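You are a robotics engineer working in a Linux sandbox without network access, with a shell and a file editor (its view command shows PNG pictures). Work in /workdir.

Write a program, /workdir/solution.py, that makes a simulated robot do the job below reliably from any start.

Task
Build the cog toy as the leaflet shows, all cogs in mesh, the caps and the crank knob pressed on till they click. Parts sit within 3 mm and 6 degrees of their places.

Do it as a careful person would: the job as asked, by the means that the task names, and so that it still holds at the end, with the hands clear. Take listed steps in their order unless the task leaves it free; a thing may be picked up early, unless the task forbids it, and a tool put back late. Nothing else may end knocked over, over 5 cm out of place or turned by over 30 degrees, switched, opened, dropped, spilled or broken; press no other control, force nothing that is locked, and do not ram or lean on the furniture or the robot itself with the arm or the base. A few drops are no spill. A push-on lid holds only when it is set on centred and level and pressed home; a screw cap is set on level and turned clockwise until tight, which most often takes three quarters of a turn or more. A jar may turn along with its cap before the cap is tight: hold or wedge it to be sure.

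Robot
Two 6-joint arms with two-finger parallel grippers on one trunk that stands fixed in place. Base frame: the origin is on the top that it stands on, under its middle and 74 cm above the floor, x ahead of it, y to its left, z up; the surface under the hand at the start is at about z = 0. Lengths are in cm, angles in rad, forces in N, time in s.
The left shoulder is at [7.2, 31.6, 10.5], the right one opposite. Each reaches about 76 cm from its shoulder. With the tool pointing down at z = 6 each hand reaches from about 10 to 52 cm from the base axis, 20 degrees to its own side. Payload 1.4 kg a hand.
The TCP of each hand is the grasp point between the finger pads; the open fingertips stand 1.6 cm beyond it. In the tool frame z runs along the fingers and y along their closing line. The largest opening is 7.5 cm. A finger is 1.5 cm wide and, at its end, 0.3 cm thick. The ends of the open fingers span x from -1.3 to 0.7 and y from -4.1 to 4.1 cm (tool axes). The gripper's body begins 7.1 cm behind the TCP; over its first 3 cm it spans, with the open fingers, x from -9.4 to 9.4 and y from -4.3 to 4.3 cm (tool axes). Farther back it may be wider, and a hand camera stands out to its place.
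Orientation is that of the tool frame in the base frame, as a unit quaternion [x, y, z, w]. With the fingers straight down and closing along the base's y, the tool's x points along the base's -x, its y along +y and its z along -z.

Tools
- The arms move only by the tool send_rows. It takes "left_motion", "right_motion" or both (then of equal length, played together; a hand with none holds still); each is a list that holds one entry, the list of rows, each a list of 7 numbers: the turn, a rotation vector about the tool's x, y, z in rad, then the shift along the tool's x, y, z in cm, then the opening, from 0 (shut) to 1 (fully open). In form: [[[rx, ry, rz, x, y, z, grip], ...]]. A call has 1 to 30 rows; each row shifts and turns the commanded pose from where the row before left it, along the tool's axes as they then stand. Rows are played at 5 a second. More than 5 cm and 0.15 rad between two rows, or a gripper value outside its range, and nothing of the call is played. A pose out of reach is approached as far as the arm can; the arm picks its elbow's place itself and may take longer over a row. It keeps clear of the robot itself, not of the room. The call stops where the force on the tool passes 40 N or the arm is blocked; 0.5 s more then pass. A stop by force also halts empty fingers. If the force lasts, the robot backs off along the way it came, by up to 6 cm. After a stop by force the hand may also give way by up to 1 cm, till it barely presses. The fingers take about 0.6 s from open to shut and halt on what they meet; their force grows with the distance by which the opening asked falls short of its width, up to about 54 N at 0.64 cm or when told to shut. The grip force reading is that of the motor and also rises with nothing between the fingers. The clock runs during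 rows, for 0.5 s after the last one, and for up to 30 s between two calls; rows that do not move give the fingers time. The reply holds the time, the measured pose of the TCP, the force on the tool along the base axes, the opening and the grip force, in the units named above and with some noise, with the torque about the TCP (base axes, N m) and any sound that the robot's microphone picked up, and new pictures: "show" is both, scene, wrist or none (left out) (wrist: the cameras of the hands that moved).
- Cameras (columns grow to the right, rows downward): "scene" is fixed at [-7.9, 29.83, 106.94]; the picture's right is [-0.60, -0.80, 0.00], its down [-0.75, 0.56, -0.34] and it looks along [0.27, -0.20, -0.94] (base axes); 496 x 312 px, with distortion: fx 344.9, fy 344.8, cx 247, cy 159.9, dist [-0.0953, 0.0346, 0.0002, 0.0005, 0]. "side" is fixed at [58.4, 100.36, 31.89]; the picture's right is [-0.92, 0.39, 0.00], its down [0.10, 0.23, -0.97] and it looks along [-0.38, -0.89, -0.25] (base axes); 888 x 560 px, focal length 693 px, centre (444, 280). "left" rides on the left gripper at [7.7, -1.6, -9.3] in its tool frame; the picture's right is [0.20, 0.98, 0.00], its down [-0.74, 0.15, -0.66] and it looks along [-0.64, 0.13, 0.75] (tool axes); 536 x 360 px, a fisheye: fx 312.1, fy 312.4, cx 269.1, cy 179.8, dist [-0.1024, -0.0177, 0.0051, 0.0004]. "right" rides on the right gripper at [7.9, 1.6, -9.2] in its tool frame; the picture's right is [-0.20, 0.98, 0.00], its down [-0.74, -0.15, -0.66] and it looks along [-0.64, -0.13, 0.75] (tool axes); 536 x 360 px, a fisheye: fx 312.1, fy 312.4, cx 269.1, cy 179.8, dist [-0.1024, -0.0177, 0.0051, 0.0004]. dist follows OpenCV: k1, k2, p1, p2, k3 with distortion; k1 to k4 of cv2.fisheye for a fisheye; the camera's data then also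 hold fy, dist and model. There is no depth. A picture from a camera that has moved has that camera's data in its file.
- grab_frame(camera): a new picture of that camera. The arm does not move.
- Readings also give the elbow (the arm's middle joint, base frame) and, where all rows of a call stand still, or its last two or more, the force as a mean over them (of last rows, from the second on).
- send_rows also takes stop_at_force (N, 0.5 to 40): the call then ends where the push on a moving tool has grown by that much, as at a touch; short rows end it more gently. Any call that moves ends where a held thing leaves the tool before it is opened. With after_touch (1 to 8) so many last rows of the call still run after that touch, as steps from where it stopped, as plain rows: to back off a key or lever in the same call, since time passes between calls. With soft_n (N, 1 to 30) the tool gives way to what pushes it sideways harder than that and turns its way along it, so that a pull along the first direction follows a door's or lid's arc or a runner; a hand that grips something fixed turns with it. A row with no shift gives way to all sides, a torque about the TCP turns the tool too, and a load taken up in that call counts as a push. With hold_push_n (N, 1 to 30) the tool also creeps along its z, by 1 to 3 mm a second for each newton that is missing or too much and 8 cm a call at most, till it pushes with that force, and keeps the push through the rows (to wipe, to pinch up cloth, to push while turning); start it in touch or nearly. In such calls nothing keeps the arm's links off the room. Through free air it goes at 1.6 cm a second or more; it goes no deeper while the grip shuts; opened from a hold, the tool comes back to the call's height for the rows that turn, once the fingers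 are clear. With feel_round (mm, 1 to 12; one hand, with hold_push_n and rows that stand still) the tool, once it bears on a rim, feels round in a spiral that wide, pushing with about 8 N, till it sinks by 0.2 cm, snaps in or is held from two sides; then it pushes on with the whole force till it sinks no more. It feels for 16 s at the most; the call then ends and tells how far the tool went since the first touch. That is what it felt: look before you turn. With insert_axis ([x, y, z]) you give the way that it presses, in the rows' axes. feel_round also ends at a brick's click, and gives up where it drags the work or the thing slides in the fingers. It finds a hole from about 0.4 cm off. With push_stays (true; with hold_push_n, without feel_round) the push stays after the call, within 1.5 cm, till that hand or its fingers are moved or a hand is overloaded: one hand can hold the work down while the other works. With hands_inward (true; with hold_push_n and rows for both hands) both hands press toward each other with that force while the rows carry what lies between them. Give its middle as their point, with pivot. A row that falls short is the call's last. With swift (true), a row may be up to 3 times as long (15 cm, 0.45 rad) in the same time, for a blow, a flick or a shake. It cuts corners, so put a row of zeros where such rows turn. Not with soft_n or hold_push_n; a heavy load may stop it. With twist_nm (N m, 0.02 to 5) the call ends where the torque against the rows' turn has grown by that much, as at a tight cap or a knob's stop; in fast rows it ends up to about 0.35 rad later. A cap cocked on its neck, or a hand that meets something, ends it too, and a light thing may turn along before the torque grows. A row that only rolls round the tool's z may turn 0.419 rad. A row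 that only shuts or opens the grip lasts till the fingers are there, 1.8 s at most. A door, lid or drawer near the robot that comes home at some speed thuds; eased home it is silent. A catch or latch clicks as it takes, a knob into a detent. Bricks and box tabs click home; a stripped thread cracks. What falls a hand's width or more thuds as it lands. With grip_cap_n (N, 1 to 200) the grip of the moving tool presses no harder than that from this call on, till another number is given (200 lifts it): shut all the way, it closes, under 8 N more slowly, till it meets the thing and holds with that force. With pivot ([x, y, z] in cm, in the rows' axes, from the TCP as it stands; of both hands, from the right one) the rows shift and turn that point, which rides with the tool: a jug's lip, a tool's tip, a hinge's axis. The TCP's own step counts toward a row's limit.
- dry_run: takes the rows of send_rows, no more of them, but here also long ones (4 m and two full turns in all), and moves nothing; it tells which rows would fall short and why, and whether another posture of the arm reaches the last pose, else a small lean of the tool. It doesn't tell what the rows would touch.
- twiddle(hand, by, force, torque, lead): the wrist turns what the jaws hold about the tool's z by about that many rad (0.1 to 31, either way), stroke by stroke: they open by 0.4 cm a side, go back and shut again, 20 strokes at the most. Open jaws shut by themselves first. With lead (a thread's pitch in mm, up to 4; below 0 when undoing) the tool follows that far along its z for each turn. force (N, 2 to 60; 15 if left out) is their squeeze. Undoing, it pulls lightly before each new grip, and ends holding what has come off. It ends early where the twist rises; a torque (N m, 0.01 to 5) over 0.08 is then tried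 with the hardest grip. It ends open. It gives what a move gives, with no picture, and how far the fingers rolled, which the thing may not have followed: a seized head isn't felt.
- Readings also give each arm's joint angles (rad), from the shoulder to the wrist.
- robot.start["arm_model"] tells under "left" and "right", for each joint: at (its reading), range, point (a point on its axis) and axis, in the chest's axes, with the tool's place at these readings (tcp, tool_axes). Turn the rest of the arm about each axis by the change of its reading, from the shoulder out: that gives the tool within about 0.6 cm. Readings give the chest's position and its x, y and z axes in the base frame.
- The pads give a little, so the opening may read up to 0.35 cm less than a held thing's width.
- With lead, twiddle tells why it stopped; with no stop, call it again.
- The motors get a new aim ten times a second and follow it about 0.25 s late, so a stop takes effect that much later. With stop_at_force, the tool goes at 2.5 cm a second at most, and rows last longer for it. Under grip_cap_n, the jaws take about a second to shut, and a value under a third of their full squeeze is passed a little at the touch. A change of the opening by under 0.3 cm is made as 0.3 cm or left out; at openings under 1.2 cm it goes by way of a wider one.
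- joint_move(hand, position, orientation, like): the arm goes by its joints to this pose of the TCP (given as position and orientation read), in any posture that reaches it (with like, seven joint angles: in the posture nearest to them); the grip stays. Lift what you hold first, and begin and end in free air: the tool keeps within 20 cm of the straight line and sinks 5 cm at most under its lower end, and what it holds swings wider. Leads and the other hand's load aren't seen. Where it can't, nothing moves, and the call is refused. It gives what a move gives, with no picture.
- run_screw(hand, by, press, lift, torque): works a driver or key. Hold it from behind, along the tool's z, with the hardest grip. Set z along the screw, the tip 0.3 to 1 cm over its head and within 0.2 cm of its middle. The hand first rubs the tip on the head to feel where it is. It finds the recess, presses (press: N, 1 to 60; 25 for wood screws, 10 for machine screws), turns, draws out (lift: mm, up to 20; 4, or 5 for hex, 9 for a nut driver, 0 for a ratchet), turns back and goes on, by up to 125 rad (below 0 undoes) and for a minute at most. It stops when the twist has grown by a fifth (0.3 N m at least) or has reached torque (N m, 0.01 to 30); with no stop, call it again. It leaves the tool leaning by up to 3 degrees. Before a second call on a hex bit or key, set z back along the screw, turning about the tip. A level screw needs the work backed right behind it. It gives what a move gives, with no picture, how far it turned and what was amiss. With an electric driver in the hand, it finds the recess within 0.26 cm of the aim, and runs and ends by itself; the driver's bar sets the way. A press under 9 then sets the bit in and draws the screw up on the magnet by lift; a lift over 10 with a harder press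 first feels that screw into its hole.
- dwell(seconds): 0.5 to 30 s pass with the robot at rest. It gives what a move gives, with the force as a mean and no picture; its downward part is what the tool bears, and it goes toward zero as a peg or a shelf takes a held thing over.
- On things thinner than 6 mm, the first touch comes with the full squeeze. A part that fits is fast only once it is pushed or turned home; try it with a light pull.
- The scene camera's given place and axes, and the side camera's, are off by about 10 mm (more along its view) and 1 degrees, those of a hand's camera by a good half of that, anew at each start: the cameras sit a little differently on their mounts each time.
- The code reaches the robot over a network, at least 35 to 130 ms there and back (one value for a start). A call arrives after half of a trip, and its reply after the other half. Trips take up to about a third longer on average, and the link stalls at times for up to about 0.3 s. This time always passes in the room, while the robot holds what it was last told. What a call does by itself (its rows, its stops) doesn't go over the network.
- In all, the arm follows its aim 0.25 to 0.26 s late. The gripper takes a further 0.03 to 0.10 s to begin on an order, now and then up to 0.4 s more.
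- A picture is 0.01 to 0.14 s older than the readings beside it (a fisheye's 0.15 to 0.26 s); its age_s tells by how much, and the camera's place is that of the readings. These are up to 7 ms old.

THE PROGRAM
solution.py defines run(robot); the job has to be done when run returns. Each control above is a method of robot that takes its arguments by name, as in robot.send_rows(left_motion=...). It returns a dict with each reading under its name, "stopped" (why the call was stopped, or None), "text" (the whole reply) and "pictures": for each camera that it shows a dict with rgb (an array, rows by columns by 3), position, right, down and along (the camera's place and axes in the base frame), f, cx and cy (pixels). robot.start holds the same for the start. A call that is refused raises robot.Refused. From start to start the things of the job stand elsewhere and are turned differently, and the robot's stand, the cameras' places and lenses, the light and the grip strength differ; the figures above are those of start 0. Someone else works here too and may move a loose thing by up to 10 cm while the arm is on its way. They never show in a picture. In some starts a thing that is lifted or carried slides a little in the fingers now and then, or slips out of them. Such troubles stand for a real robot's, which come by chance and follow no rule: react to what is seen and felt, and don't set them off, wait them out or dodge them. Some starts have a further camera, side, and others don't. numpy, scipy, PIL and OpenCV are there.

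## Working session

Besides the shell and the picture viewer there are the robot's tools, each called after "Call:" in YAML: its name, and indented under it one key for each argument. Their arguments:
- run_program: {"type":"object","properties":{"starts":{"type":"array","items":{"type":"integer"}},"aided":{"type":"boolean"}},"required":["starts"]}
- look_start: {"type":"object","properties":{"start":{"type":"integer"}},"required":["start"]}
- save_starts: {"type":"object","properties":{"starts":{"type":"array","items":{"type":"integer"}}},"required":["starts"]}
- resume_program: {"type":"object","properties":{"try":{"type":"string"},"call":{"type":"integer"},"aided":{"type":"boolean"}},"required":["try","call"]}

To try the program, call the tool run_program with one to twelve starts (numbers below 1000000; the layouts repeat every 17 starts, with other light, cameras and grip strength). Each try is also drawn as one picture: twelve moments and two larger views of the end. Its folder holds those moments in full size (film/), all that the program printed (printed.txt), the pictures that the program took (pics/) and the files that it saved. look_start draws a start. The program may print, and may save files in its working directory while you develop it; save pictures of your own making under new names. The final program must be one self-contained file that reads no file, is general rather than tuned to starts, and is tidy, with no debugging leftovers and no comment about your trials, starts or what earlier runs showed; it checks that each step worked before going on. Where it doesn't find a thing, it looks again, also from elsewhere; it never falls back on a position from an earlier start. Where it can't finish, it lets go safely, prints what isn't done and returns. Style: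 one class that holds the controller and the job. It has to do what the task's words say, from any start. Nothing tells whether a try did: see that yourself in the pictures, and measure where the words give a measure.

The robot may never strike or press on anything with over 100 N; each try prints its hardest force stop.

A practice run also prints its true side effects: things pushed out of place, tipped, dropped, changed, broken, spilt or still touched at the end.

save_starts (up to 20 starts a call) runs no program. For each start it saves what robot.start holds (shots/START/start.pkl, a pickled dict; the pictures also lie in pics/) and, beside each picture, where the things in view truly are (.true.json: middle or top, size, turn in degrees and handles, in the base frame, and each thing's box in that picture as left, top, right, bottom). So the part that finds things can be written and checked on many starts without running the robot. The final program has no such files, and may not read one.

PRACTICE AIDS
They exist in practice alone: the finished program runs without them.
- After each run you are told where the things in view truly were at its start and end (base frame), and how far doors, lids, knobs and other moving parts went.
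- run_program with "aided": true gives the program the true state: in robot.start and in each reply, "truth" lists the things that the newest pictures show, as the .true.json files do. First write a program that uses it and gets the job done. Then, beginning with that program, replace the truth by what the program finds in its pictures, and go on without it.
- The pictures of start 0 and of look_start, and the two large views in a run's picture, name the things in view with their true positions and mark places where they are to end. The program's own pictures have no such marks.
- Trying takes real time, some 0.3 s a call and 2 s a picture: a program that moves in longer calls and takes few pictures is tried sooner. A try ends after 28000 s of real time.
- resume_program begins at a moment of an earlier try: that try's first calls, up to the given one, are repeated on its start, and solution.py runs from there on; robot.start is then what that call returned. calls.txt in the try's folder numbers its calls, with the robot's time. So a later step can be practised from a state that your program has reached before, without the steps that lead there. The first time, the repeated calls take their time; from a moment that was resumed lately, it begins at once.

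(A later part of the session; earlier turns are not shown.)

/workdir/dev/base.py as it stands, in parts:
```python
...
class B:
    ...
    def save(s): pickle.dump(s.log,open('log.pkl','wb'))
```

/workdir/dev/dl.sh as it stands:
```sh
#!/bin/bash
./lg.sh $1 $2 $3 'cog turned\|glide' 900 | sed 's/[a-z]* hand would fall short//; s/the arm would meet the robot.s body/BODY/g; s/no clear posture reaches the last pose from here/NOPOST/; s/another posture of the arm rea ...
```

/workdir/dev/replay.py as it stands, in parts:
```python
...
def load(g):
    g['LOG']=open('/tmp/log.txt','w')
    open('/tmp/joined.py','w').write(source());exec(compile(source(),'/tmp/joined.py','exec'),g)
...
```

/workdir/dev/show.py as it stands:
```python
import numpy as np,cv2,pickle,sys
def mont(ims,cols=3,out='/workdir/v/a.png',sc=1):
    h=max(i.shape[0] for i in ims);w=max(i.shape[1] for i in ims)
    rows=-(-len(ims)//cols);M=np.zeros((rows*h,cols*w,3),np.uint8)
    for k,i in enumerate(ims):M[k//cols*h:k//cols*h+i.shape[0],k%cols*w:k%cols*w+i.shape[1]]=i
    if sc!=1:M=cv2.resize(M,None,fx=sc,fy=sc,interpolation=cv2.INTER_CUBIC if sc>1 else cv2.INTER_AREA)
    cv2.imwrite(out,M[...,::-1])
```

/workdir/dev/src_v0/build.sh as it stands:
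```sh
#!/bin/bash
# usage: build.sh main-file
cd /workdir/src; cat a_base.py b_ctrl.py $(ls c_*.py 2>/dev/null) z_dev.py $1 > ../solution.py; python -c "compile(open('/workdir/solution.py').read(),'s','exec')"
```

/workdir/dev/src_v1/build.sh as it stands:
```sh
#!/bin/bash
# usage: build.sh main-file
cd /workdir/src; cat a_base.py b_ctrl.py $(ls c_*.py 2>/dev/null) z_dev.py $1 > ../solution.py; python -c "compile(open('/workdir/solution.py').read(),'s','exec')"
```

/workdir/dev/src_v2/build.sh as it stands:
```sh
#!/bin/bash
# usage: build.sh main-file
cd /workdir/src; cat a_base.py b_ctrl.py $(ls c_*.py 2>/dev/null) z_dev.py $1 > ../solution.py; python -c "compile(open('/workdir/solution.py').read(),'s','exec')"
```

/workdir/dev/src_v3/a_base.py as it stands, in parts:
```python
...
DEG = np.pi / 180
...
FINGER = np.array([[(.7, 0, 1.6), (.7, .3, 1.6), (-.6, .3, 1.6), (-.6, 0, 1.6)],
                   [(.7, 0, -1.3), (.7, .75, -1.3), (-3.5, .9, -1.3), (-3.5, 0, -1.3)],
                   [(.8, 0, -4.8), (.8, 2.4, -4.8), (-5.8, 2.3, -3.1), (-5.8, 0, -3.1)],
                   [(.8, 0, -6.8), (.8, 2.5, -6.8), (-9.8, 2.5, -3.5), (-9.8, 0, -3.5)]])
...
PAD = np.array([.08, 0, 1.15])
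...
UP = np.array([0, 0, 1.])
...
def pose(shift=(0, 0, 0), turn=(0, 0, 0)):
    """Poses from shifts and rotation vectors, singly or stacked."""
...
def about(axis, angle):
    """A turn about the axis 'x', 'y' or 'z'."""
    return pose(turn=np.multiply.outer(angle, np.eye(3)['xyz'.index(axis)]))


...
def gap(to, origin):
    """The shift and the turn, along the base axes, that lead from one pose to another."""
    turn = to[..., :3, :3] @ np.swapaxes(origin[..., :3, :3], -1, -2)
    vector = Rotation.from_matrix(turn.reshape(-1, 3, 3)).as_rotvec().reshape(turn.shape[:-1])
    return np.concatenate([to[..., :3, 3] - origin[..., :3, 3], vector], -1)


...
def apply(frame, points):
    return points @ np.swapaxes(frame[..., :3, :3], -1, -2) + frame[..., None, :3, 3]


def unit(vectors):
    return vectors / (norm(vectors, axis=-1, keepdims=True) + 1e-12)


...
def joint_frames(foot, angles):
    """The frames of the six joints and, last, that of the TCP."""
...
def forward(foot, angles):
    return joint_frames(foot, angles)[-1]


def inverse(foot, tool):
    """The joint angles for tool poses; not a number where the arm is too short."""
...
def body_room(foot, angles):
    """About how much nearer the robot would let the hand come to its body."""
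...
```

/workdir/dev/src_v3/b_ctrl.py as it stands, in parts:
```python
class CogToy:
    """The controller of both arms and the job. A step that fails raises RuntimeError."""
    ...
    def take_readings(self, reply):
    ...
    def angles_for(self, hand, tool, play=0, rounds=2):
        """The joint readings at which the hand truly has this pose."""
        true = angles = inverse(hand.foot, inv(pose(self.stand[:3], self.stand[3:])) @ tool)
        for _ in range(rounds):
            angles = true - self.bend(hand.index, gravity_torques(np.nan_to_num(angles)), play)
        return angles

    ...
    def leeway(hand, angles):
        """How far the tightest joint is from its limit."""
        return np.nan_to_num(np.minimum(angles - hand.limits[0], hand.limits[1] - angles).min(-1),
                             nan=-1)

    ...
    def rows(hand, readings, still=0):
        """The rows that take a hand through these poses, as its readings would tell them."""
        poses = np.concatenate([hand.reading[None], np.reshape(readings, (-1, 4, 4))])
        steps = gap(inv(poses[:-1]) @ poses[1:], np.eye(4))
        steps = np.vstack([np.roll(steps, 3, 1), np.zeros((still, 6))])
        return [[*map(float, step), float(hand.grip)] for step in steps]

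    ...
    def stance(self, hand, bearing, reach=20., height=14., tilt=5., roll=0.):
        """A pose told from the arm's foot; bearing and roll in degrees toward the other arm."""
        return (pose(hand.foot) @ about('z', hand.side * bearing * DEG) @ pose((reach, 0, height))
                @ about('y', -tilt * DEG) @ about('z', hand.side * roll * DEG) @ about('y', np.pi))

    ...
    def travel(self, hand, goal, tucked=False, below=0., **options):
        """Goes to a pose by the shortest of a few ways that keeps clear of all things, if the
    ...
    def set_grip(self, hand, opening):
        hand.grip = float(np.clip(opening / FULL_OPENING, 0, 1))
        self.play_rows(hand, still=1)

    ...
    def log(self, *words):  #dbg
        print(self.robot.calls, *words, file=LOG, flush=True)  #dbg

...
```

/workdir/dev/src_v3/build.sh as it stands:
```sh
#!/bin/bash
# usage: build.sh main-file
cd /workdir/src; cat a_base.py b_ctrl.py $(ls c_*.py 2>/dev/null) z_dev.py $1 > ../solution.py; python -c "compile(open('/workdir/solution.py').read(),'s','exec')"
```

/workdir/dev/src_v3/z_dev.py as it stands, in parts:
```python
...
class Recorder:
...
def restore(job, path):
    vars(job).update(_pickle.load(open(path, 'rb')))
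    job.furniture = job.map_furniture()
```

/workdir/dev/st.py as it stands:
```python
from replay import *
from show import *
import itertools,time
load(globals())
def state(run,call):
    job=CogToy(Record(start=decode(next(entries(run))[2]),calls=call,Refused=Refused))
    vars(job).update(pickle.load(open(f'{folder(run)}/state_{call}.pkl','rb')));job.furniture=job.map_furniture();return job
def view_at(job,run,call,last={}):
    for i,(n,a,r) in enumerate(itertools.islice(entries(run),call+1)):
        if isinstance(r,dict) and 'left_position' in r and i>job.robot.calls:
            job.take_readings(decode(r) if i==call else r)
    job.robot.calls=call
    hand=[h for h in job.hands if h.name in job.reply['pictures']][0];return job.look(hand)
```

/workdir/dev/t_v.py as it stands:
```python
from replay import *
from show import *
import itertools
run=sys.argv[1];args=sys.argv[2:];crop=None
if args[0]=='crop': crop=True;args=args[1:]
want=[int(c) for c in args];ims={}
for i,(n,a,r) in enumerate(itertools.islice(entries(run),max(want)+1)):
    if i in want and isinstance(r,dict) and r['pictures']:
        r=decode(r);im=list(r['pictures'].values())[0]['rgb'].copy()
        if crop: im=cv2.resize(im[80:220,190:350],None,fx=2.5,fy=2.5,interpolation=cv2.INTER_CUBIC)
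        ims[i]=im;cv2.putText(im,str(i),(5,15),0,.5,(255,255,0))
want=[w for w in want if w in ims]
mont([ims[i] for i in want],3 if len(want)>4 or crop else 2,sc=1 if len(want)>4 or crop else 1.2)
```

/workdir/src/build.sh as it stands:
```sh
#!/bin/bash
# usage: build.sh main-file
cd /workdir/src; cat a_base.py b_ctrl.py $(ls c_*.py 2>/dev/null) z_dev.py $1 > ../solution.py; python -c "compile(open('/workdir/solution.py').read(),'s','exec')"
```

View /workdir/runs/015_start11/film.png

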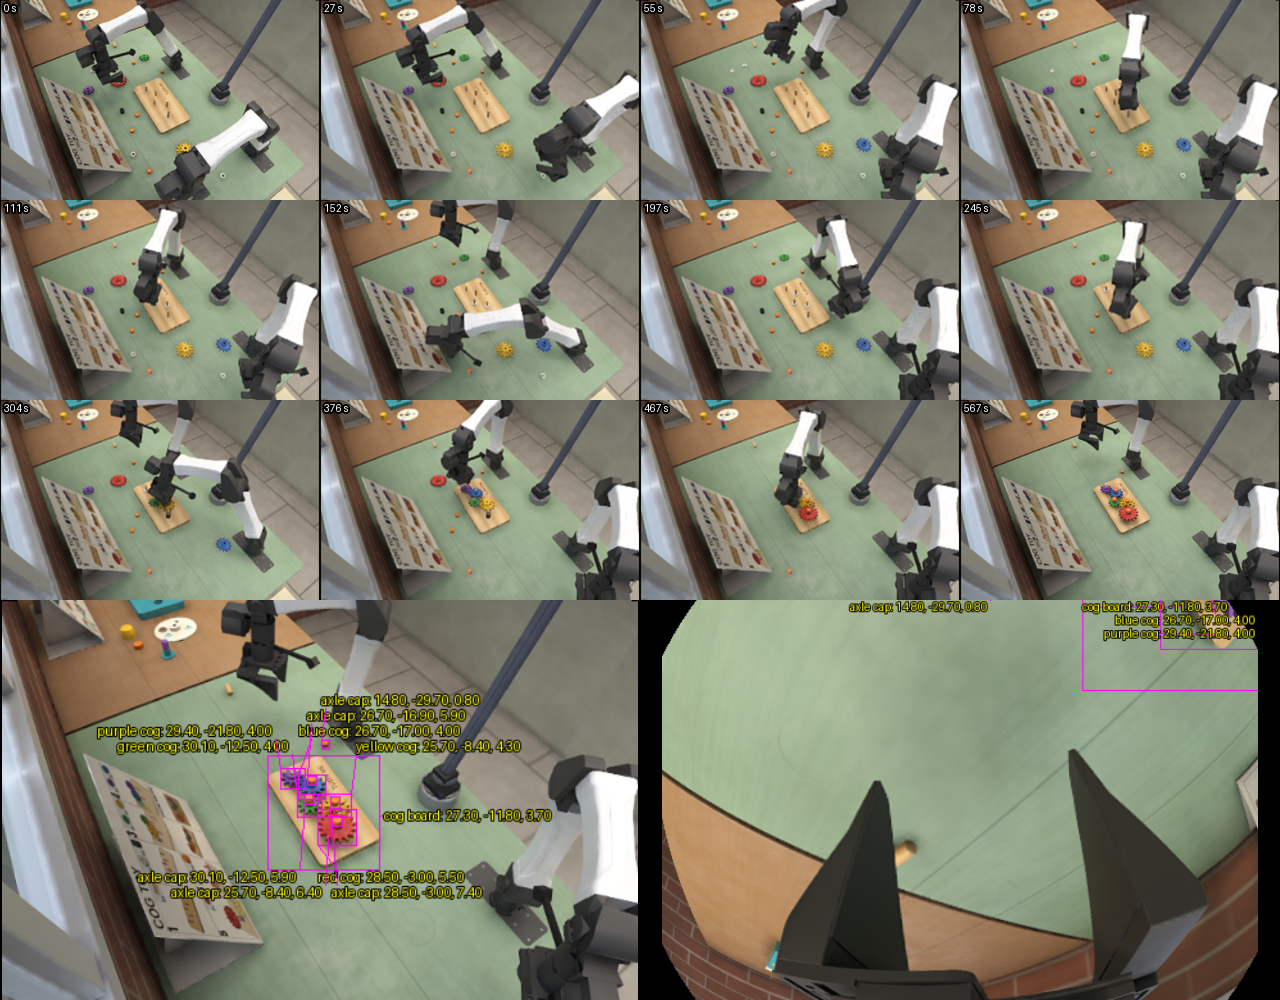

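```bash
cd /workdir/dev; ./dl.sh 015_start2 60 135 150 | grep -v ' dry \|board 0\.\|check\|held 0' | head -40; ls ../runs/015_start11/state_3[23]*; cat > ../src/m_dry.py <<'EOF'


def verdicts(job, hand, angles):
    import re
    ok = np.ones(len(angles), bool)
    order = np.lexsort((angles[:, 4], (angles[:, 5] * 3).round()))
    poses = forward(hand.foot, angles)
    while len(order):
        folded = job.angles_for(hand, job.stance(hand, 0, 22))
        lead = forward(hand.foot, np.array([np.r_[angles[order[0], 0], folded[1:5], angles[order[0], 5]]]))
        chain = np.concatenate([hand.reading[None], lead, poses[order[:29]]])
        turn = np.cumsum(norm(gap(chain[1:], chain[:-1])[:, 3:], axis=1))
        n = int((turn < 12).sum())
        reply = job.robot.dry_run(**{hand.name + '_motion': [job.rows(hand, chain[1:n + 1])]})
        text = reply.get(hand.name + ' hand would fall short', '')
        for row in re.findall(r'\d+', text.split('(')[0]):
            if int(row) > 1:
                ok[order[int(row) - 2]] = False
        order = order[n - 1:]
    return ok


def run(robot):
    job = CogToy(Recorder(robot))
    fresh = job.hands
    restore(job, '/workdir/runs/015_start11/state_329.pkl')
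    job.take_readings(robot.start)
    job.parts = []
    for hand in job.hands:
        job.travel(hand, job.stance(hand, -45, 19), True)
    out = []
    spot = (13.57, -29.84, 0)
    for hand in job.hands:
        for opening, asides in ((2.9, (0,)), (3.7, (0, -.4, .4)), (5.5, (-1.3, 1.3)), (7.5, (-2.3, 2.3))):
            job.set_grip(hand, opening)
            yaw, tilt, side, off, z = (e.ravel() for e in np.meshgrid(np.arange(24) * np.pi / 12, np.array([-32, -25, -18, -10, 0, 10, 20, 30, 37, 44]) * DEG, np.array([-12, 0, 12]) * DEG, asides, (0, 3.5)))
            k = (side == 0) | (off == 0)
            yaw, tilt, side, off, z = yaw[k], tilt[k], side[k], off[k], z[k]
            turn = about('z', yaw) @ about('x', side) @ about('y', np.pi - tilt)
            height = z + .4 - apply(turn, FINGER[0] * (1, 0, 1) - PAD)[..., 2].min(-1)
            tools = pose(spot) @ pose(np.outer(height, UP)) @ turn @ pose(np.c_[0 * off, off, 0 * off] - PAD)
            q = job.angles_for(hand, tools)
            k = np.flatnonzero(job.leeway(hand, q) > 1 * DEG)
            k = k[body_room(hand.foot, q[k]) > -3.5]
            ok = verdicts(job, hand, q[k])
            room = job.room(hand, q[k], job.furniture, opening)
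            out += [(hand.index, opening, yaw[i], tilt[i], side[i], off[i], z[i], o, body_room(hand.foot, q[i]), r, *q[i]) for i, o, r in zip(k, ok, room)]
            print(hand.name, opening, len(k), ok.sum())
    np.save('oracle.npy', np.array(out, float))
EOF
cd ../src; ./build.sh m_dry.py
```

```text
60 felt [-0.08 0.15 0.23]
64 travel left [19.43 43.46 14. ] way 2 rows 16 3.82 1.2
66 travel right [ 34.43 -31.12 5.22] way 1 rows 7 1.62 1.2
67 hover (0.74), 81, ([-0.24, 0.07, 0.12, -0. , -0. , 0. ]), ([0.04, 0.01, 0.07])) [ 5. -5.]
70 gripped 1.93
71 == short spacer 2 held ([ 34.11, -30.89, 3.21]), 'upright', (0.0)) right board 0 tilts 1 0
72 travel right [24.07 -1.76 9.25] way 1 rows 10 1.34 1.04
81 == short spacer 3 free ([10.38, 23.59, 0. ]), 'upright', (8.9)) left board -2.3 tilts 10 10
82 travel right [ 19.43 -43.42 14. ] way 1 rows 16 1.24 1.2
94 travel left [10.1 21.29 5.3 ] way 5 rows 10 1.02 1.2
95 hover (0.72), 81, ([-0.08, 0.07, 0.16, 0. , -0. , 0. ]), ([0.03, 0.01, 0.07])) [ 3. -3.]
98 gripped 1.93
99 REPLY {'left hand out of reach, approached as far as the arm can': "row 2 (row 2: BODY; 0.9 cm and 0.0 rad)"} opening 1.93
100 TROUBLE left hand out of reach, approached as far as the arm can
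101 REPLY {'left hand out of reach, approached as far as the arm can': "row 1 (row 1: BODY; 1.0 cm and 0.0 rad)"} opening 1.93
102 == short spacer 3 held ([ 9.74, 21.47, 0.73]), 'upright', (0.7)) left board 0 tilts 10 10
109 travel left [19.81 -5.55 9.46] way 2 rows 23 -0.28 -1.43
117 == short spacer 4 free ([ 12.75, -28.94, 0. ]), 'upright', (9.6)) right board 2.3 tilts 10 10
118 travel left [19.43 43.46 14. ] way 1 rows 27 1.95 1.2
120 travel right [ 14.54 -27.47 5.3 ] way 1 rows 6 1.59 1.2
121 hover (0.79), 80, ([-0.23, 0.11, 0.16, -0. , -0. , -0. ]), ([0.01, 0.03, 0.08])) [ 5. -5.]
124 gripped 1.95
125 == short spacer 4 held ([ 14.03, -27.17, 3.46]), 'upright', (0.5)) right board 0 tilts 10 10
126 travel right [ 21.98 -10.7 9.43] way 1 rows 9 1.66 1.2
135 travel right [ 19.43 -43.42 14. ] way 1 rows 11 1.53 1.2
../runs/015_start11/state_329.pkl
```

Call:
run_program:
  starts: [11]
  aided: true

```text
start 11: the program ran to its end; ended at 20 s after 101 calls; force stops 0; side effects: none; picture: runs/016_start11/film.png
truly, at the start (base frame, cm): cog board middle [27.3, -11.8, 3.7], turned -93.0 degrees; red cog middle [38.1, -36.4, 1.1], turned 75.0 degrees; tall spacer middle [45.1, -17.7, 1.2], turned -79.0 degrees; yellow cog middle [31.1, 14.2, 1.4], turned 177.0 degrees; short spacer middle [50.8, 4.2, 0.5], turned 148.0 degrees; green cog middle [17.6, -44.8, 1.1], turned -165.0 degrees; short spacer middle [24.7, 31.4, 0.5], turned 125.0 degrees; blue cog middle [15.2, 21.1, 1.1], turned -103.0 degrees; short spacer middle [39.7, -51.1, 0.5], turned -178.0 degrees; purple cog middle [54.2, -38.5, 1.1], turned -47.0 degrees; short spacer middle [47.1, -50.6, 0.5], turned 37.0 degrees; axle cap middle [45.9, -6.0, 0.8], turned -36.0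 degrees; axle cap middle [40.0, -12.2, 0.8], turned -12.0 degrees; axle cap middle [48.8, 14.0, 0.8], turned 37.0 degrees; axle cap middle [14.8, -29.7, 0.8], turned 72.0 degrees; axle cap middle [24.9, -44.2, 0.8], turned -57.0 degrees
truly, at the end (base frame, cm): cog board middle [27.3, -11.8, 3.7], turned -93.0 degrees; red cog middle [38.1, -36.4, 1.1], turned 75.0 degrees; tall spacer middle [45.1, -17.7, 1.2], turned -79.0 degrees; yellow cog middle [31.1, 14.2, 1.4], turned 177.0 degrees; short spacer middle [50.8, 4.2, 0.5], turned 148.0 degrees; green cog middle [17.6, -44.8, 1.1], turned -165.0 degrees; short spacer middle [24.7, 31.4, 0.5], turned 125.0 degrees; blue cog middle [15.2, 21.1, 1.1], turned -103.0 degrees; short spacer middle [39.7, -51.1, 0.5], turned -178.0 degrees; purple cog middle [54.2, -38.5, 1.1], turned -47.0 degrees; short spacer middle [47.1, -50.6, 0.5], turned 37.0 degrees; axle cap middle [45.9, -6.0, 0.8], turned -36.0 degrees; axle cap middle [40.0, -12.2, 0.8], turned -12.0 degrees; axle cap middle [48.8, 14.0, 0.8], turned 37.0 degrees; axle cap middle [14.8, -29.7, 0.8], turned 72.0 degrees; axle cap middle [24.9, -44.2, 0.8], turned -57.0 degrees
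left 2.9 80 5
left 3.7 122 2
left 5.5 44 0
left 7.5 44 0
right 2.9 539 63
right 3.7 886 102
right 5.5 363 24
right 7.5 376 24
```

```bash
cd /workdir/dev; cat > t_tmp.py <<'EOF'
import numpy as np
O=np.load('/workdir/runs/016_start11/oracle.npy');D=np.pi/180
for h in(0,1):
  for op,side,off in sorted({(o[1],round(o[4]/D),o[5]) for o in O if o[0]==h}):
    if op==3.7 and off: continue
    m=O[(O[:,0]==h)&(O[:,1]==op)&(np.round(O[:,4]/D)==side)&(O[:,5]==off)]
    lo={(round(((o[2]+np.pi)%(2*np.pi)-np.pi)/D),round(o[3]/D)):o for o in m if o[6]==0 and o[7]}
    hi={(round(((o[2]+np.pi)%(2*np.pi)-np.pi)/D),round(o[3]/D)):o for o in m if o[6]>0 and o[7]}
    if lo: print(h,op,side,off,' '.join(f"{k[0]}/{k[1]}{'+' if k in hi else ''}(b{o[8]:.1f} r{o[9]:.1f})" for k,o in sorted(lo.items())))
for lo,hi in((-3.5,-2.5),(-2.5,-1.5),(-1.5,-.7),(-.7,0),(0,.7),(.7,1.5),(1.5,3)):
    m=(O[:,0]==1)&(O[:,8]>lo)&(O[:,8]<=hi);print(lo,[(op,int((m&(O[:,1]==op)).sum()),round(float(O[m&(O[:,1]==op),7].mean()),2)) for op in (2.9,3.7,5.5,7.5) if (m&(O[:,1]==op)).any()])
EOF
python t_tmp.py
```

```text
0 2.9 -12 0.0 -90/44+(b14.1 r0.0) 30/-32(b21.6 r-1.7) 30/-25(b21.5 r-2.2)
0 3.7 -12 0.0 30/-32(b21.6 r-1.7) 30/-25(b21.5 r-2.2)
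1 2.9 -12 0.0 -75/-32(b-0.0 r-1.6) -75/-25+(b-0.6 r-0.3) -75/-18(b-1.1 r0.0) -60/-32(b0.8 r-1.6) -60/-25(b0.2 r-0.3) -60/-18+(b-0.4 r0.0) -60/-10(b-1.1 r0.0) -45/-32+(b1.5 r-1.6) -45/-25+(b0.8 r-0.3) -45/-18(b0.1 r0.0) -45/-10+(b-0.7 r0.0) -30/-32+(b0.9 r-1.6) -30/-25+(b0.9 r-0.9) -30/-18+(b0.4 r-1.6) -30/-10+(b-0.5 r-3.5) -30/0(b-1.6 r-4.6) -15/-32(b0.0 r-1.6) -15/-25+(b-0.2 r-0.9) -15/-18(b-0.3 r-2.9) -15/-10(b-0.4 r-3.5) 0/-32+(b-0.9 r-1.6) 0/-25+(b-1.3 r-1.6)
1 2.9 0 0.0 -75/-32(b-0.7 r-0.8) -75/-25(b-1.4 r-2.9) -60/-32(b0.2 r-0.8) -60/-25(b-0.5 r-2.9) -60/-18(b-1.3 r-3.3) -45/-32+(b-0.2 r-0.8) -45/-25+(b-0.1 r-2.9) -45/-18+(b-0.6 r-3.3) -45/-10+(b-1.5 r-3.9) -30/-32+(b-0.9 r-0.8) -30/-25+(b-1.1 r-1.3) -30/-18+(b-1.0 r-3.3) -15/-32(b-1.4 r-0.8)
1 3.7 -12 0.0 -75/-18(b-1.1 r-0.0) -60/-32(b0.8 r-1.6) -60/-25(b0.2 r-0.4) -60/-18+(b-0.4 r-0.0) -60/-10(b-1.1 r-0.0) -45/-32+(b1.5 r-1.6) -45/-25+(b0.8 r-0.4) -45/-18(b0.1 r-0.0) -45/-10+(b-0.7 r-0.0) -30/-32+(b0.9 r-1.6) -30/-25+(b0.9 r-0.9) -30/-18+(b0.4 r-1.6) -30/-10(b-0.5 r-3.5) -30/0(b-1.6 r-4.6) -15/-32(b0.0 r-1.6) -15/-25+(b-0.2 r-0.9) -15/-18(b-0.3 r-2.9) -15/-10(b-0.4 r-3.5) 0/-32+(b-0.9 r-1.6)
1 3.7 0 0.0 -60/-32(b0.2 r-0.8) -60/-25+(b-0.5 r-2.9) -60/-18(b-1.3 r-3.3) -45/-32+(b-0.2 r-0.8) -45/-25+(b-0.1 r-2.9) -45/-18+(b-0.6 r-3.3) -45/-10(b-1.5 r-3.9) -30/-32+(b-0.9 r-0.8) -30/-25+(b-1.1 r-1.3) -30/-18+(b-1.0 r-3.3) -30/-10+(b-1.1 r-3.9)
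1 3.7 12 0.0 60/-25+(b0.3 r-0.4)
1 5.5 0 -1.3 -60/-25(b-1.2 r-13.4) -45/-32+(b-1.2 r-0.8) -45/-25+(b-1.1 r-2.9) -45/-18+(b-1.2 r-3.3) -45/-10(b-2.1 r-3.9)
1 5.5 0 1.3 -45/-18+(b0.1 r-3.3) -30/-32+(b-0.0 r-0.8) -30/-25+(b-0.1 r-1.3) -30/-18+(b0.0 r-3.3) -30/-10+(b-0.6 r-3.9) -15/-25+(b-1.1 r-1.3) -15/-18(b-1.1 r-3.3)
1 7.5 0 2.3 -75/-32(b0.9 r-0.8) -75/-25(b0.3 r0.4) -60/-32(b1.6 r-0.8) -60/-25(b0.9 r0.4) -60/-18(b0.3 r0.4) -45/-32+(b1.6 r-0.8) -45/-25(b1.4 r0.4) -45/-18(b0.7 r0.4) -45/-10(b-0.2 r0.4) -30/-32(b0.7 r-0.8) -30/-25+(b0.6 r-1.3) -30/-18(b0.8 r-2.0) -30/-10+(b-0.1 r-3.9) -30/0(b-1.2 r-5.0) -15/-32(b-0.2 r-0.8) -15/-25(b-0.5 r-1.3) -15/-18+(b-0.5 r-3.3) -15/-10(b-0.4 r-3.9)
-3.5 [(2.9, 191, 0.0), (3.7, 328, 0.0), (5.5, 126, 0.0), (7.5, 103, 0.0)]
-2.5 [(2.9, 188, 0.02), (3.7, 294, 0.04), (5.5, 127, 0.02), (7.5, 122, 0.0)]
-1.5 [(2.9, 78, 0.23), (3.7, 143, 0.22), (5.5, 57, 0.19), (7.5, 67, 0.04)]
-0.7 [(2.9, 46, 0.5), (3.7, 77, 0.43), (5.5, 29, 0.21), (7.5, 33, 0.18)]
0 [(2.9, 22, 0.41), (3.7, 30, 0.53), (5.5, 17, 0.24), (7.5, 28, 0.25)]
0.7 [(2.9, 14, 0.71), (3.7, 14, 0.71), (5.5, 7, 0.14), (7.5, 19, 0.26)]
1.5 [(7.5, 4, 0.75)]
```

```bash
cd /workdir/dev; cat t_self6.py | head -70; python - <<'EOF'
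import cv2,glob
from show import *
ims=[cv2.imread(f'/workdir/shots/{s}/pics/'+'000_side.png') for s in (0,) ]
import os
print(os.listdir('/workdir/shots/0/pics'))
fs=sorted(glob.glob('/workdir/runs/015_start11/film/*'));print(fs[:20])
EOF
```

```text
from st import *
d=pickle.load(open('/workdir/runs/013_start3/dry.pkl','rb'))
job=state('012_start3',274);H={h.name:h for h in job.hands}
rows=[]
for n,own,tool,grip,text in d:
    h=H[n];q=inverse(h.foot,tool)
    if 'short' in text and 'meet' not in text: continue
    if 'row 2' in text or 'row 1 ' in text: continue
    rows.append((own,body_room(h.foot,q),'short' not in text,grip,norm(tool[:2,3]-h.foot[:2]),tool[2,3]))
R=np.array(rows,float)
for own in(1,0):
  for lo in np.arange(-2.5,3,.5):
    m=(R[:,0]==own)&(R[:,1]>=lo)&(R[:,1]<lo+.5);print(own,lo,m.sum(),round(R[m,2].mean(),2) if m.any() else '')
import collections
print(collections.Counter(t.split('(')[1].split(';')[0].split(': ')[1] for *_,t in d if '(' in t).most_common(8))
['000_scene.png', '000_left.json', '000_left.png', '000_side.true.json', '000_scene.json', '000_scene.true.json', '000_right.true.json', '000_right.png', '000_left.true.json', '000_side.json', '000_right.json', '000_side.png']
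['/workdir/runs/015_start11/film/00_0s.png', '/workdir/runs/015_start11/film/01_27s.png', '/workdir/runs/015_start11/film/02_55s.png', '/workdir/runs/015_start11/film/03_78s.png', '/workdir/runs/015_start11/film/04_111s.png', '/workdir/runs/015_start11/film/05_152s.png', '/workdir/runs/015_start11/film/06_197s.png', '/workdir/runs/015_start11/film/07_245s.png', '/workdir/runs/015_start11/film/08_304s.png', '/workdir/runs/015_start11/film/09_376s.png', '/workdir/runs/015_start11/film/10_467s.png', '/workdir/runs/015_start11/film/11_567s.png']
```

View /workdir/start0/pics/000_side.png

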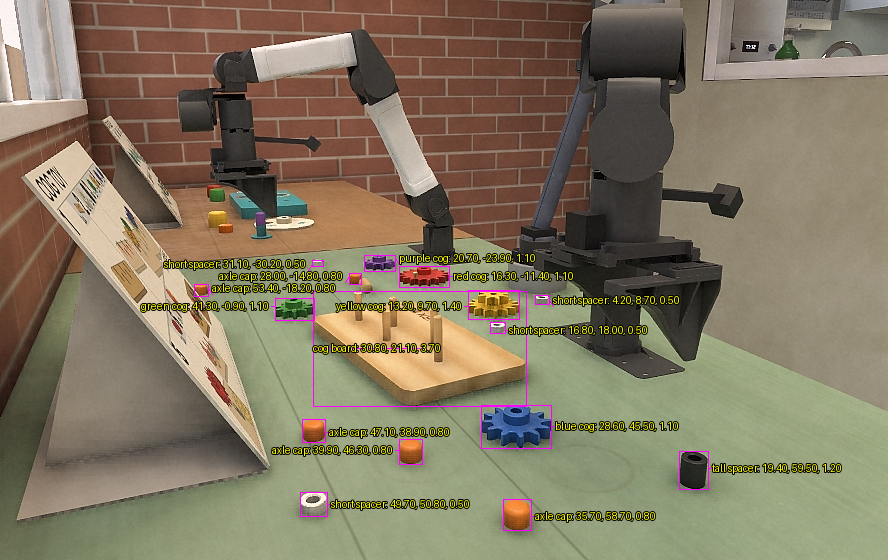

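```bash
cat > /workdir/src/m_dry.py <<'EOF'


def run(robot):
    job = CogToy(Recorder(robot))
    for hand in job.hands:
        job.travel(hand, job.stance(hand, -45, 19), True)
    out, rng = [], np.random.default_rng(1)
    for hand in job.hands:
        for opening, count in ((3.4, 800), (7.5, 400)):
            job.set_grip(hand, opening)
            n = 0
            while n < count:
                own = rng.random() < .72
                bearing = rng.uniform(-100, 100) * DEG
                spot = (hand.foot if own else 0) + rng.uniform(6, 13 if own else 17) * np.array([np.cos(bearing), np.sin(bearing), 0]) + UP * (.5 + 9 * rng.random() ** 2)
                tool = pose(spot) @ about('z', rng.uniform(0, 6.3)) @ about('x', rng.choice([0, 0, 0, -.2, .2])) @ about('y', np.pi - rng.uniform(-28, 46) * DEG) @ pose(-PAD)
                q = inverse(hand.foot, tool)
                if job.leeway(hand, q) < .03 or not -2 < body_room(hand.foot, q) < 4:
                    continue
                folded = job.angles_for(hand, job.stance(hand, 0, 22))
                away = unit((spot - hand.foot * own) * (1, 1, 0))
                poses = [forward(hand.foot, np.r_[-hand.side * .8, folded[1:]]), forward(hand.foot, np.r_[q[0] if own else 0, folded[1:5], q[5]]), tool]
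                r = robot.dry_run(**{hand.name + '_motion': [job.rows(hand, np.array(poses))]})
                out.append((hand.name, own, tool, opening, r['text']))
                n += 1
    _pickle.dump(out, open('dry.pkl', 'wb'))
EOF
cd /workdir/src; ./build.sh m_dry.py; cd ../dev; ./dl.sh 015_start14 105 122 170; ./dl.sh 015_start6 405 425 170 | grep -v ' dry '; python t_v.py 015_start6 411 418 421
```

```text
106 held 0.83 0 56 [ 0.01 0.12 0.1 -0. 0.02 0. ]
106 board 0.87 375 [-0.05 0.02 0.01 0. 0. 0. ] [0.01 0.01 0.02]
112 board 0.8 451 [-0.04 -0.01 0.02 0. 0. 0. ] [0.01 0.01 0.02]
112 check (0.68), 60, ([-0.06, -0.03, 0.22, 0. , -0. , -0. ]))
112 TROUBLE no hand can take the tall spacer
112 == search tall spacer
113 travel right [43.94 -8.64 16.63] way 1 rows 9 5.67 1.2
114 new tall spacer [53.56 -3.11 1.17] upright 0.92 False
114 TROUBLE no hand can take the tall spacer
114 == search tall spacer
115 travel right [43.74 -8.78 16.63] way 1 rows 1 8.11 1.2
116 new tall spacer [53.52 -3.1 1.2 ] upright 0.93 False
116 TROUBLE no hand can take the tall spacer
116 == search tall spacer
117 travel right [43.7 -8.78 16.63] way 1 rows 1 8.11 1.2
118 new tall spacer [53.59 -3.1 1.19] upright 0.92 False
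118 TROUBLE no hand can take the tall spacer
118 == search tall spacer
119 travel right [43.77 -8.77 16.63] way 1 rows 1 8.02 1.2
120 new tall spacer [53.54 -3.22 1.2 ] upright 0.92 False
120 TROUBLE no hand can take the tall spacer
120 == search tall spacer
121 travel right [43.72 -8.89 16.63] way 1 rows 1 8.11 1.2
122 new tall spacer [53.58 -3.11 1.16] upright 0.88 False
122 TROUBLE no hand can take the tall spacer
122 == search tall spacer
407 == knob 0 free ([ 69.54, -33.27, 0.8 ]), 'lying', (51.2)) right [19. 10.5 0.9] 0.0 tilts 31 32
409 travel right [ 69.15 -33.97 5.52] way 2 rows 16 1.07 0.58
410 hover (0.62), 42, ([ 0.06, 0.06, 0.01, -0. , -0. , -0.11]), ([0.04, 0.03, 0.08])) [ 0.05 -0.05]
413 gripped 0.0
414 TROUBLE the fingers missed the knob
418 == search knob
419 travel left [19.44 43.44 14. ] way 1 rows 2 -62.45 -62.6
421 travel right [ 58.67 -35.18 9.67] way 1 rows 14 -1.25 -1.51
422 new knob [ 75.41 -36.04 0.82] lying 0.8 False
422 TROUBLE no hand can take the knob
425 == search knobTraceback (most recent call last):
  File "/workdir/dev/t_v.py", line 13, in <module>
    mont([ims[i] for i in want],3 if len(want)>4 or crop else 2,sc=1 if len(want)>4 or crop else 1.2)
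    ~~~~^^^^^^^^^^^^^^^^^^^^^^^^^^^^^^^^^^^^^^^^^^^^^^^^^^^^^^^^^^^^^^^^^^^^^^^^^^^^^^^^^^^^^^^^^^^^^
  File "/workdir/dev/show.py", line 3, in mont
    h=max(i.shape[0] for i in ims);w=max(i.shape[1] for i in ims)
ValueError: max() iterable argument is empty
```

Call:
run_program:
  starts: [11]
  aided: true

```text
start 11: the program ran to its end; ended at 180 s after 2408 calls; force stops 0; side effects: none; picture: runs/017_start11/film.png
truly, at the start (base frame, cm): cog board middle [27.3, -11.8, 3.7], turned -93.0 degrees; red cog middle [38.1, -36.4, 1.1], turned 75.0 degrees; tall spacer middle [45.1, -17.7, 1.2], turned -79.0 degrees; yellow cog middle [31.1, 14.2, 1.4], turned 177.0 degrees; short spacer middle [50.8, 4.2, 0.5], turned 148.0 degrees; green cog middle [17.6, -44.8, 1.1], turned -165.0 degrees; short spacer middle [24.7, 31.4, 0.5], turned 125.0 degrees; blue cog middle [15.2, 21.1, 1.1], turned -103.0 degrees; short spacer middle [39.7, -51.1, 0.5], turned -178.0 degrees; purple cog middle [54.2, -38.5, 1.1], turned -47.0 degrees; short spacer middle [47.1, -50.6, 0.5], turned 37.0 degrees; axle cap middle [45.9, -6.0, 0.8], turned -36.0 degrees; axle cap middle [40.0, -12.2, 0.8], turned -12.0 degrees; axle cap middle [48.8, 14.0, 0.8], turned 37.0 degrees; axle cap middle [14.8, -29.7, 0.8], turned 72.0 degrees; axle cap middle [24.9, -44.2, 0.8], turned -57.0 degrees
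truly, at the end (base frame, cm): cog board middle [27.3, -11.8, 3.7], turned -93.0 degrees; red cog middle [38.1, -36.4, 1.1], turned 75.0 degrees; tall spacer middle [45.1, -17.7, 1.2], turned -79.0 degrees; yellow cog middle [31.1, 14.2, 1.4], turned 177.0 degrees; short spacer middle [50.8, 4.2, 0.5], turned 148.0 degrees; green cog middle [17.6, -44.8, 1.1], turned -165.0 degrees; short spacer middle [24.7, 31.4, 0.5], turned 125.0 degrees; blue cog middle [15.2, 21.1, 1.1], turned -103.0 degrees; short spacer middle [39.7, -51.1, 0.5], turned -178.0 degrees; purple cog middle [54.2, -38.5, 1.1], turned -47.0 degrees; short spacer middle [47.1, -50.6, 0.5], turned 37.0 degrees; axle cap middle [45.9, -6.0, 0.8], turned -36.0 degrees; axle cap middle [40.0, -12.2, 0.8], turned -12.0 degrees; axle cap middle [48.8, 14.0, 0.8], turned 37.0 degrees; axle cap middle [14.8, -29.7, 0.8], turned 72.0 degrees; axle cap middle [24.9, -44.2, 0.8], turned -57.0 degrees
```

```bash
cd /workdir/dev; cat > t_ball.py <<'EOF'
from st import *
feet={'left':np.array([6,30,0.]),'right':np.array([6,-30,0.])}
S=[]
for f,op in(('013_start3',3.),('017_start11',None)):
  for n,own,tool,grip,text in pickle.load(open(f'/workdir/runs/{f}/dry.pkl','rb')):
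    if 'short' in text and 'meet' not in text: continue
    if 'row 2' in text or 'row 1 ' in text or 'row 1,' in text: continue
    S.append((feet[n],1 if n=='right' else -1,inverse(feet[n],tool),op or grip,'short' not in text,own,op is None))
foot,side,Q,op,ok,own,new=(np.array([s[i] for s in S]) for i in range(7))
print(len(S),ok.mean())
F=joint_frames(foot,Q);I=np.broadcast_to(np.eye(4),F[0].shape)
old=body_room(foot,Q);print('old acc',max(((old>t)==ok)[new].mean() for t in np.arange(-1,2,.25)))
# moving balls: frame, finger sign, x y z r
M=[(6,1,0,.3,.3,1.2),(6,-1,0,-.3,.3,1.2),(6,1,-1.5,1,-3.5,2.5),(6,-1,-1.5,-1,-3.5,2.5),(6,0,-2.7,0,-7.3,4.5),(6,0,-6.7,0,-7,4),(6,0,8.2,1.6,-10,2),(6,0,4,1,-10,1.5),(6,0,-4.4,0,-13,4),(3,0,-5,0,7,5),(3,0,0,0,5,5)]
Bd=[(-1,-1.3,0,2.6,5.7),(-1,-13.8,0,1.4,10.7),(-1,-1.4,0,10,3.5),(-1,-4,0,18,2.5),(-1,-8,0,28,3),(-2,0,0,2,4.5),(0,0,0,-4,4),(0,2,0,0,4),(1,0,0,5,3.4),(1,0,0,12,3),(1,0,0,20,3)]
m=np.array([b[2:] for b in M],float);b=np.array([x[1:] for x in Bd],float);m0,b0=m.copy(),b.copy()
fm=np.stack([F[x[0]] for x in M],1);fb=np.stack([I if x[0]==-1 else pose(foot) if x[0]==-2 else F[x[0]] for x in Bd],1)
mir=np.stack([1+0*side,side,1+0*side],1)[:,None];fs=np.array([x[1] for x in M])
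def ev(m,b,T):
    lm=(m[:,:3]+(fs[None]*op[:,None]/2)[...,None]*(0,1,0))*mir
    pm=np.einsum('nkij,nkj->nki',fm[...,:3,:3],lm)+fm[...,:3,3];pb=np.einsum('nkij,kj->nki',fb[...,:3,:3],b[:,:3])+fb[...,:3,3]
    d=pm[:,:,None]-pb[:,None];L=norm(d,axis=-1);g=L-m[:,3,None]-b[:,3]
    lo=g.min((1,2));w=np.exp(-(g-lo[:,None,None])/T);s=w.sum((1,2));w/=s[:,None,None]
    return lo,lo-T*np.log(s),w,d/L[...,None]
vm,vb,sm,sb=0*m,0*b,0*m,0*b
for it in range(700):
    T=max(.08,.6*(1-it/400));lo,soft,w,u=ev(m,b,T);k=max(.3,1-it/400)
    p=1/(1+np.exp(-(soft/k).clip(-30,30)));pe=.01+.93*p
    dl=-(ok/pe-(~ok)/(1-pe))*.93*p*(1-p)/k*(1+new)
    W=w*dl[:,None,None];gp=(W[...,None]*u)
    gm=np.c_[(np.einsum('nkij,nki->nkj',fm[...,:3,:3],gp.sum(2))*mir).sum(0),-W.sum((0,2))]+(m-m0)/1.5**2*2
    gb=np.c_[-np.einsum('nkij,nki->kj',fb[...,:3,:3],gp.sum(1)),-W.sum((0,1))]+(b-b0)/1.5**2*2;gb[:,1]=0
    for P,g,v,s in((m,gm,vm,sm),(b,gb,vb,sb)):
        v[:]=.9*v+.1*g;s[:]=.99*s+.01*g*g;P-=.04*(1-it/750)*v/(np.sqrt(s/(1-.99**(it+1)))+1e-6)
print('acc',((lo>0)==ok)[new].mean(),((lo>0)==ok)[~new].mean())
use=w[np.abs(lo)<1].sum(0)
for x,r,c in zip(M,m,use.sum(1)):print(x[:2],r.round(1),round(c))
for x,r,c in zip(Bd,b,use.sum(0)):print(x[0],r.round(1),round(c))
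for o in(1,0):print([(a,round(float(ok[(own==o)&(lo>a)&(lo<=a+.5)].mean()),2)) for a in np.arange(-1.5,3,.5).tolist()])
EOF
time python t_ball.py
```

```text
4745 0.4286617492096944
old acc 0.7664562669071235
acc 0.866546438232642 0.8658488326078354
(6, 1) [-0.4  0.2  0.4  0.6] 120
(6, -1) [-0.5 -0.3 -0.5  1.2] 196
(6, 1) [-0.2  1.1 -6.1  2. ] 180
(6, -1) [-1.2 -1.5 -5.9  2. ] 238
(6, 0) [-3.2  0.1 -7.8  3.9] 0
(6, 0) [-5.9  0.4 -8.2  5.4] 220
(6, 0) [  8.6   1.9 -12.    2.7] 427
(6, 0) [  3.5   1.6 -10.3   1.5] 15
(6, 0) [ -4.4   0.  -13.    4. ] 0
(3, 0) [-11.   -0.4   6.3   4.7] 59
(3, 0) [ 2.4 -1.   6.4  6.6] 46
-1 [-0.9  0.   0.8  6.9] 147
-1 [-15.    0.    4.3  13.1] 78
-1 [-1.5  0.   8.5  3.3] 103
-1 [-4.3  0.  17.2  2.7] 98
-1 [-7.8  0.  26.3 -0. ] 9
-2 [-0.   0.   2.   4.5] 0
0 [ 7.4  0.  -5.4  1.4] 246
0 [ 1.6  0.  -0.8  5.3] 593
1 [-1.   0.   5.6  4.4] 168
1 [-0.3  0.  11.   3.3] 58
1 [-0.  0. 20.  3.] 0
[(-1.5, 0.01), (-1.0, 0.11), (-0.5, 0.34), (0.0, 0.66), (0.5, 0.78), (1.0, 0.85), (1.5, 0.85), (2.0, 0.86), (2.5, 0.9)]
[(-1.5, 0.08), (-1.0, 0.09), (-0.5, 0.33), (0.0, 0.55), (0.5, 0.62), (1.0, 0.77), (1.5, 0.88), (2.0, 0.84), (2.5, 0.87)]
real	0m33.840s
user	0m32.939s
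sys	0m1.050s
```

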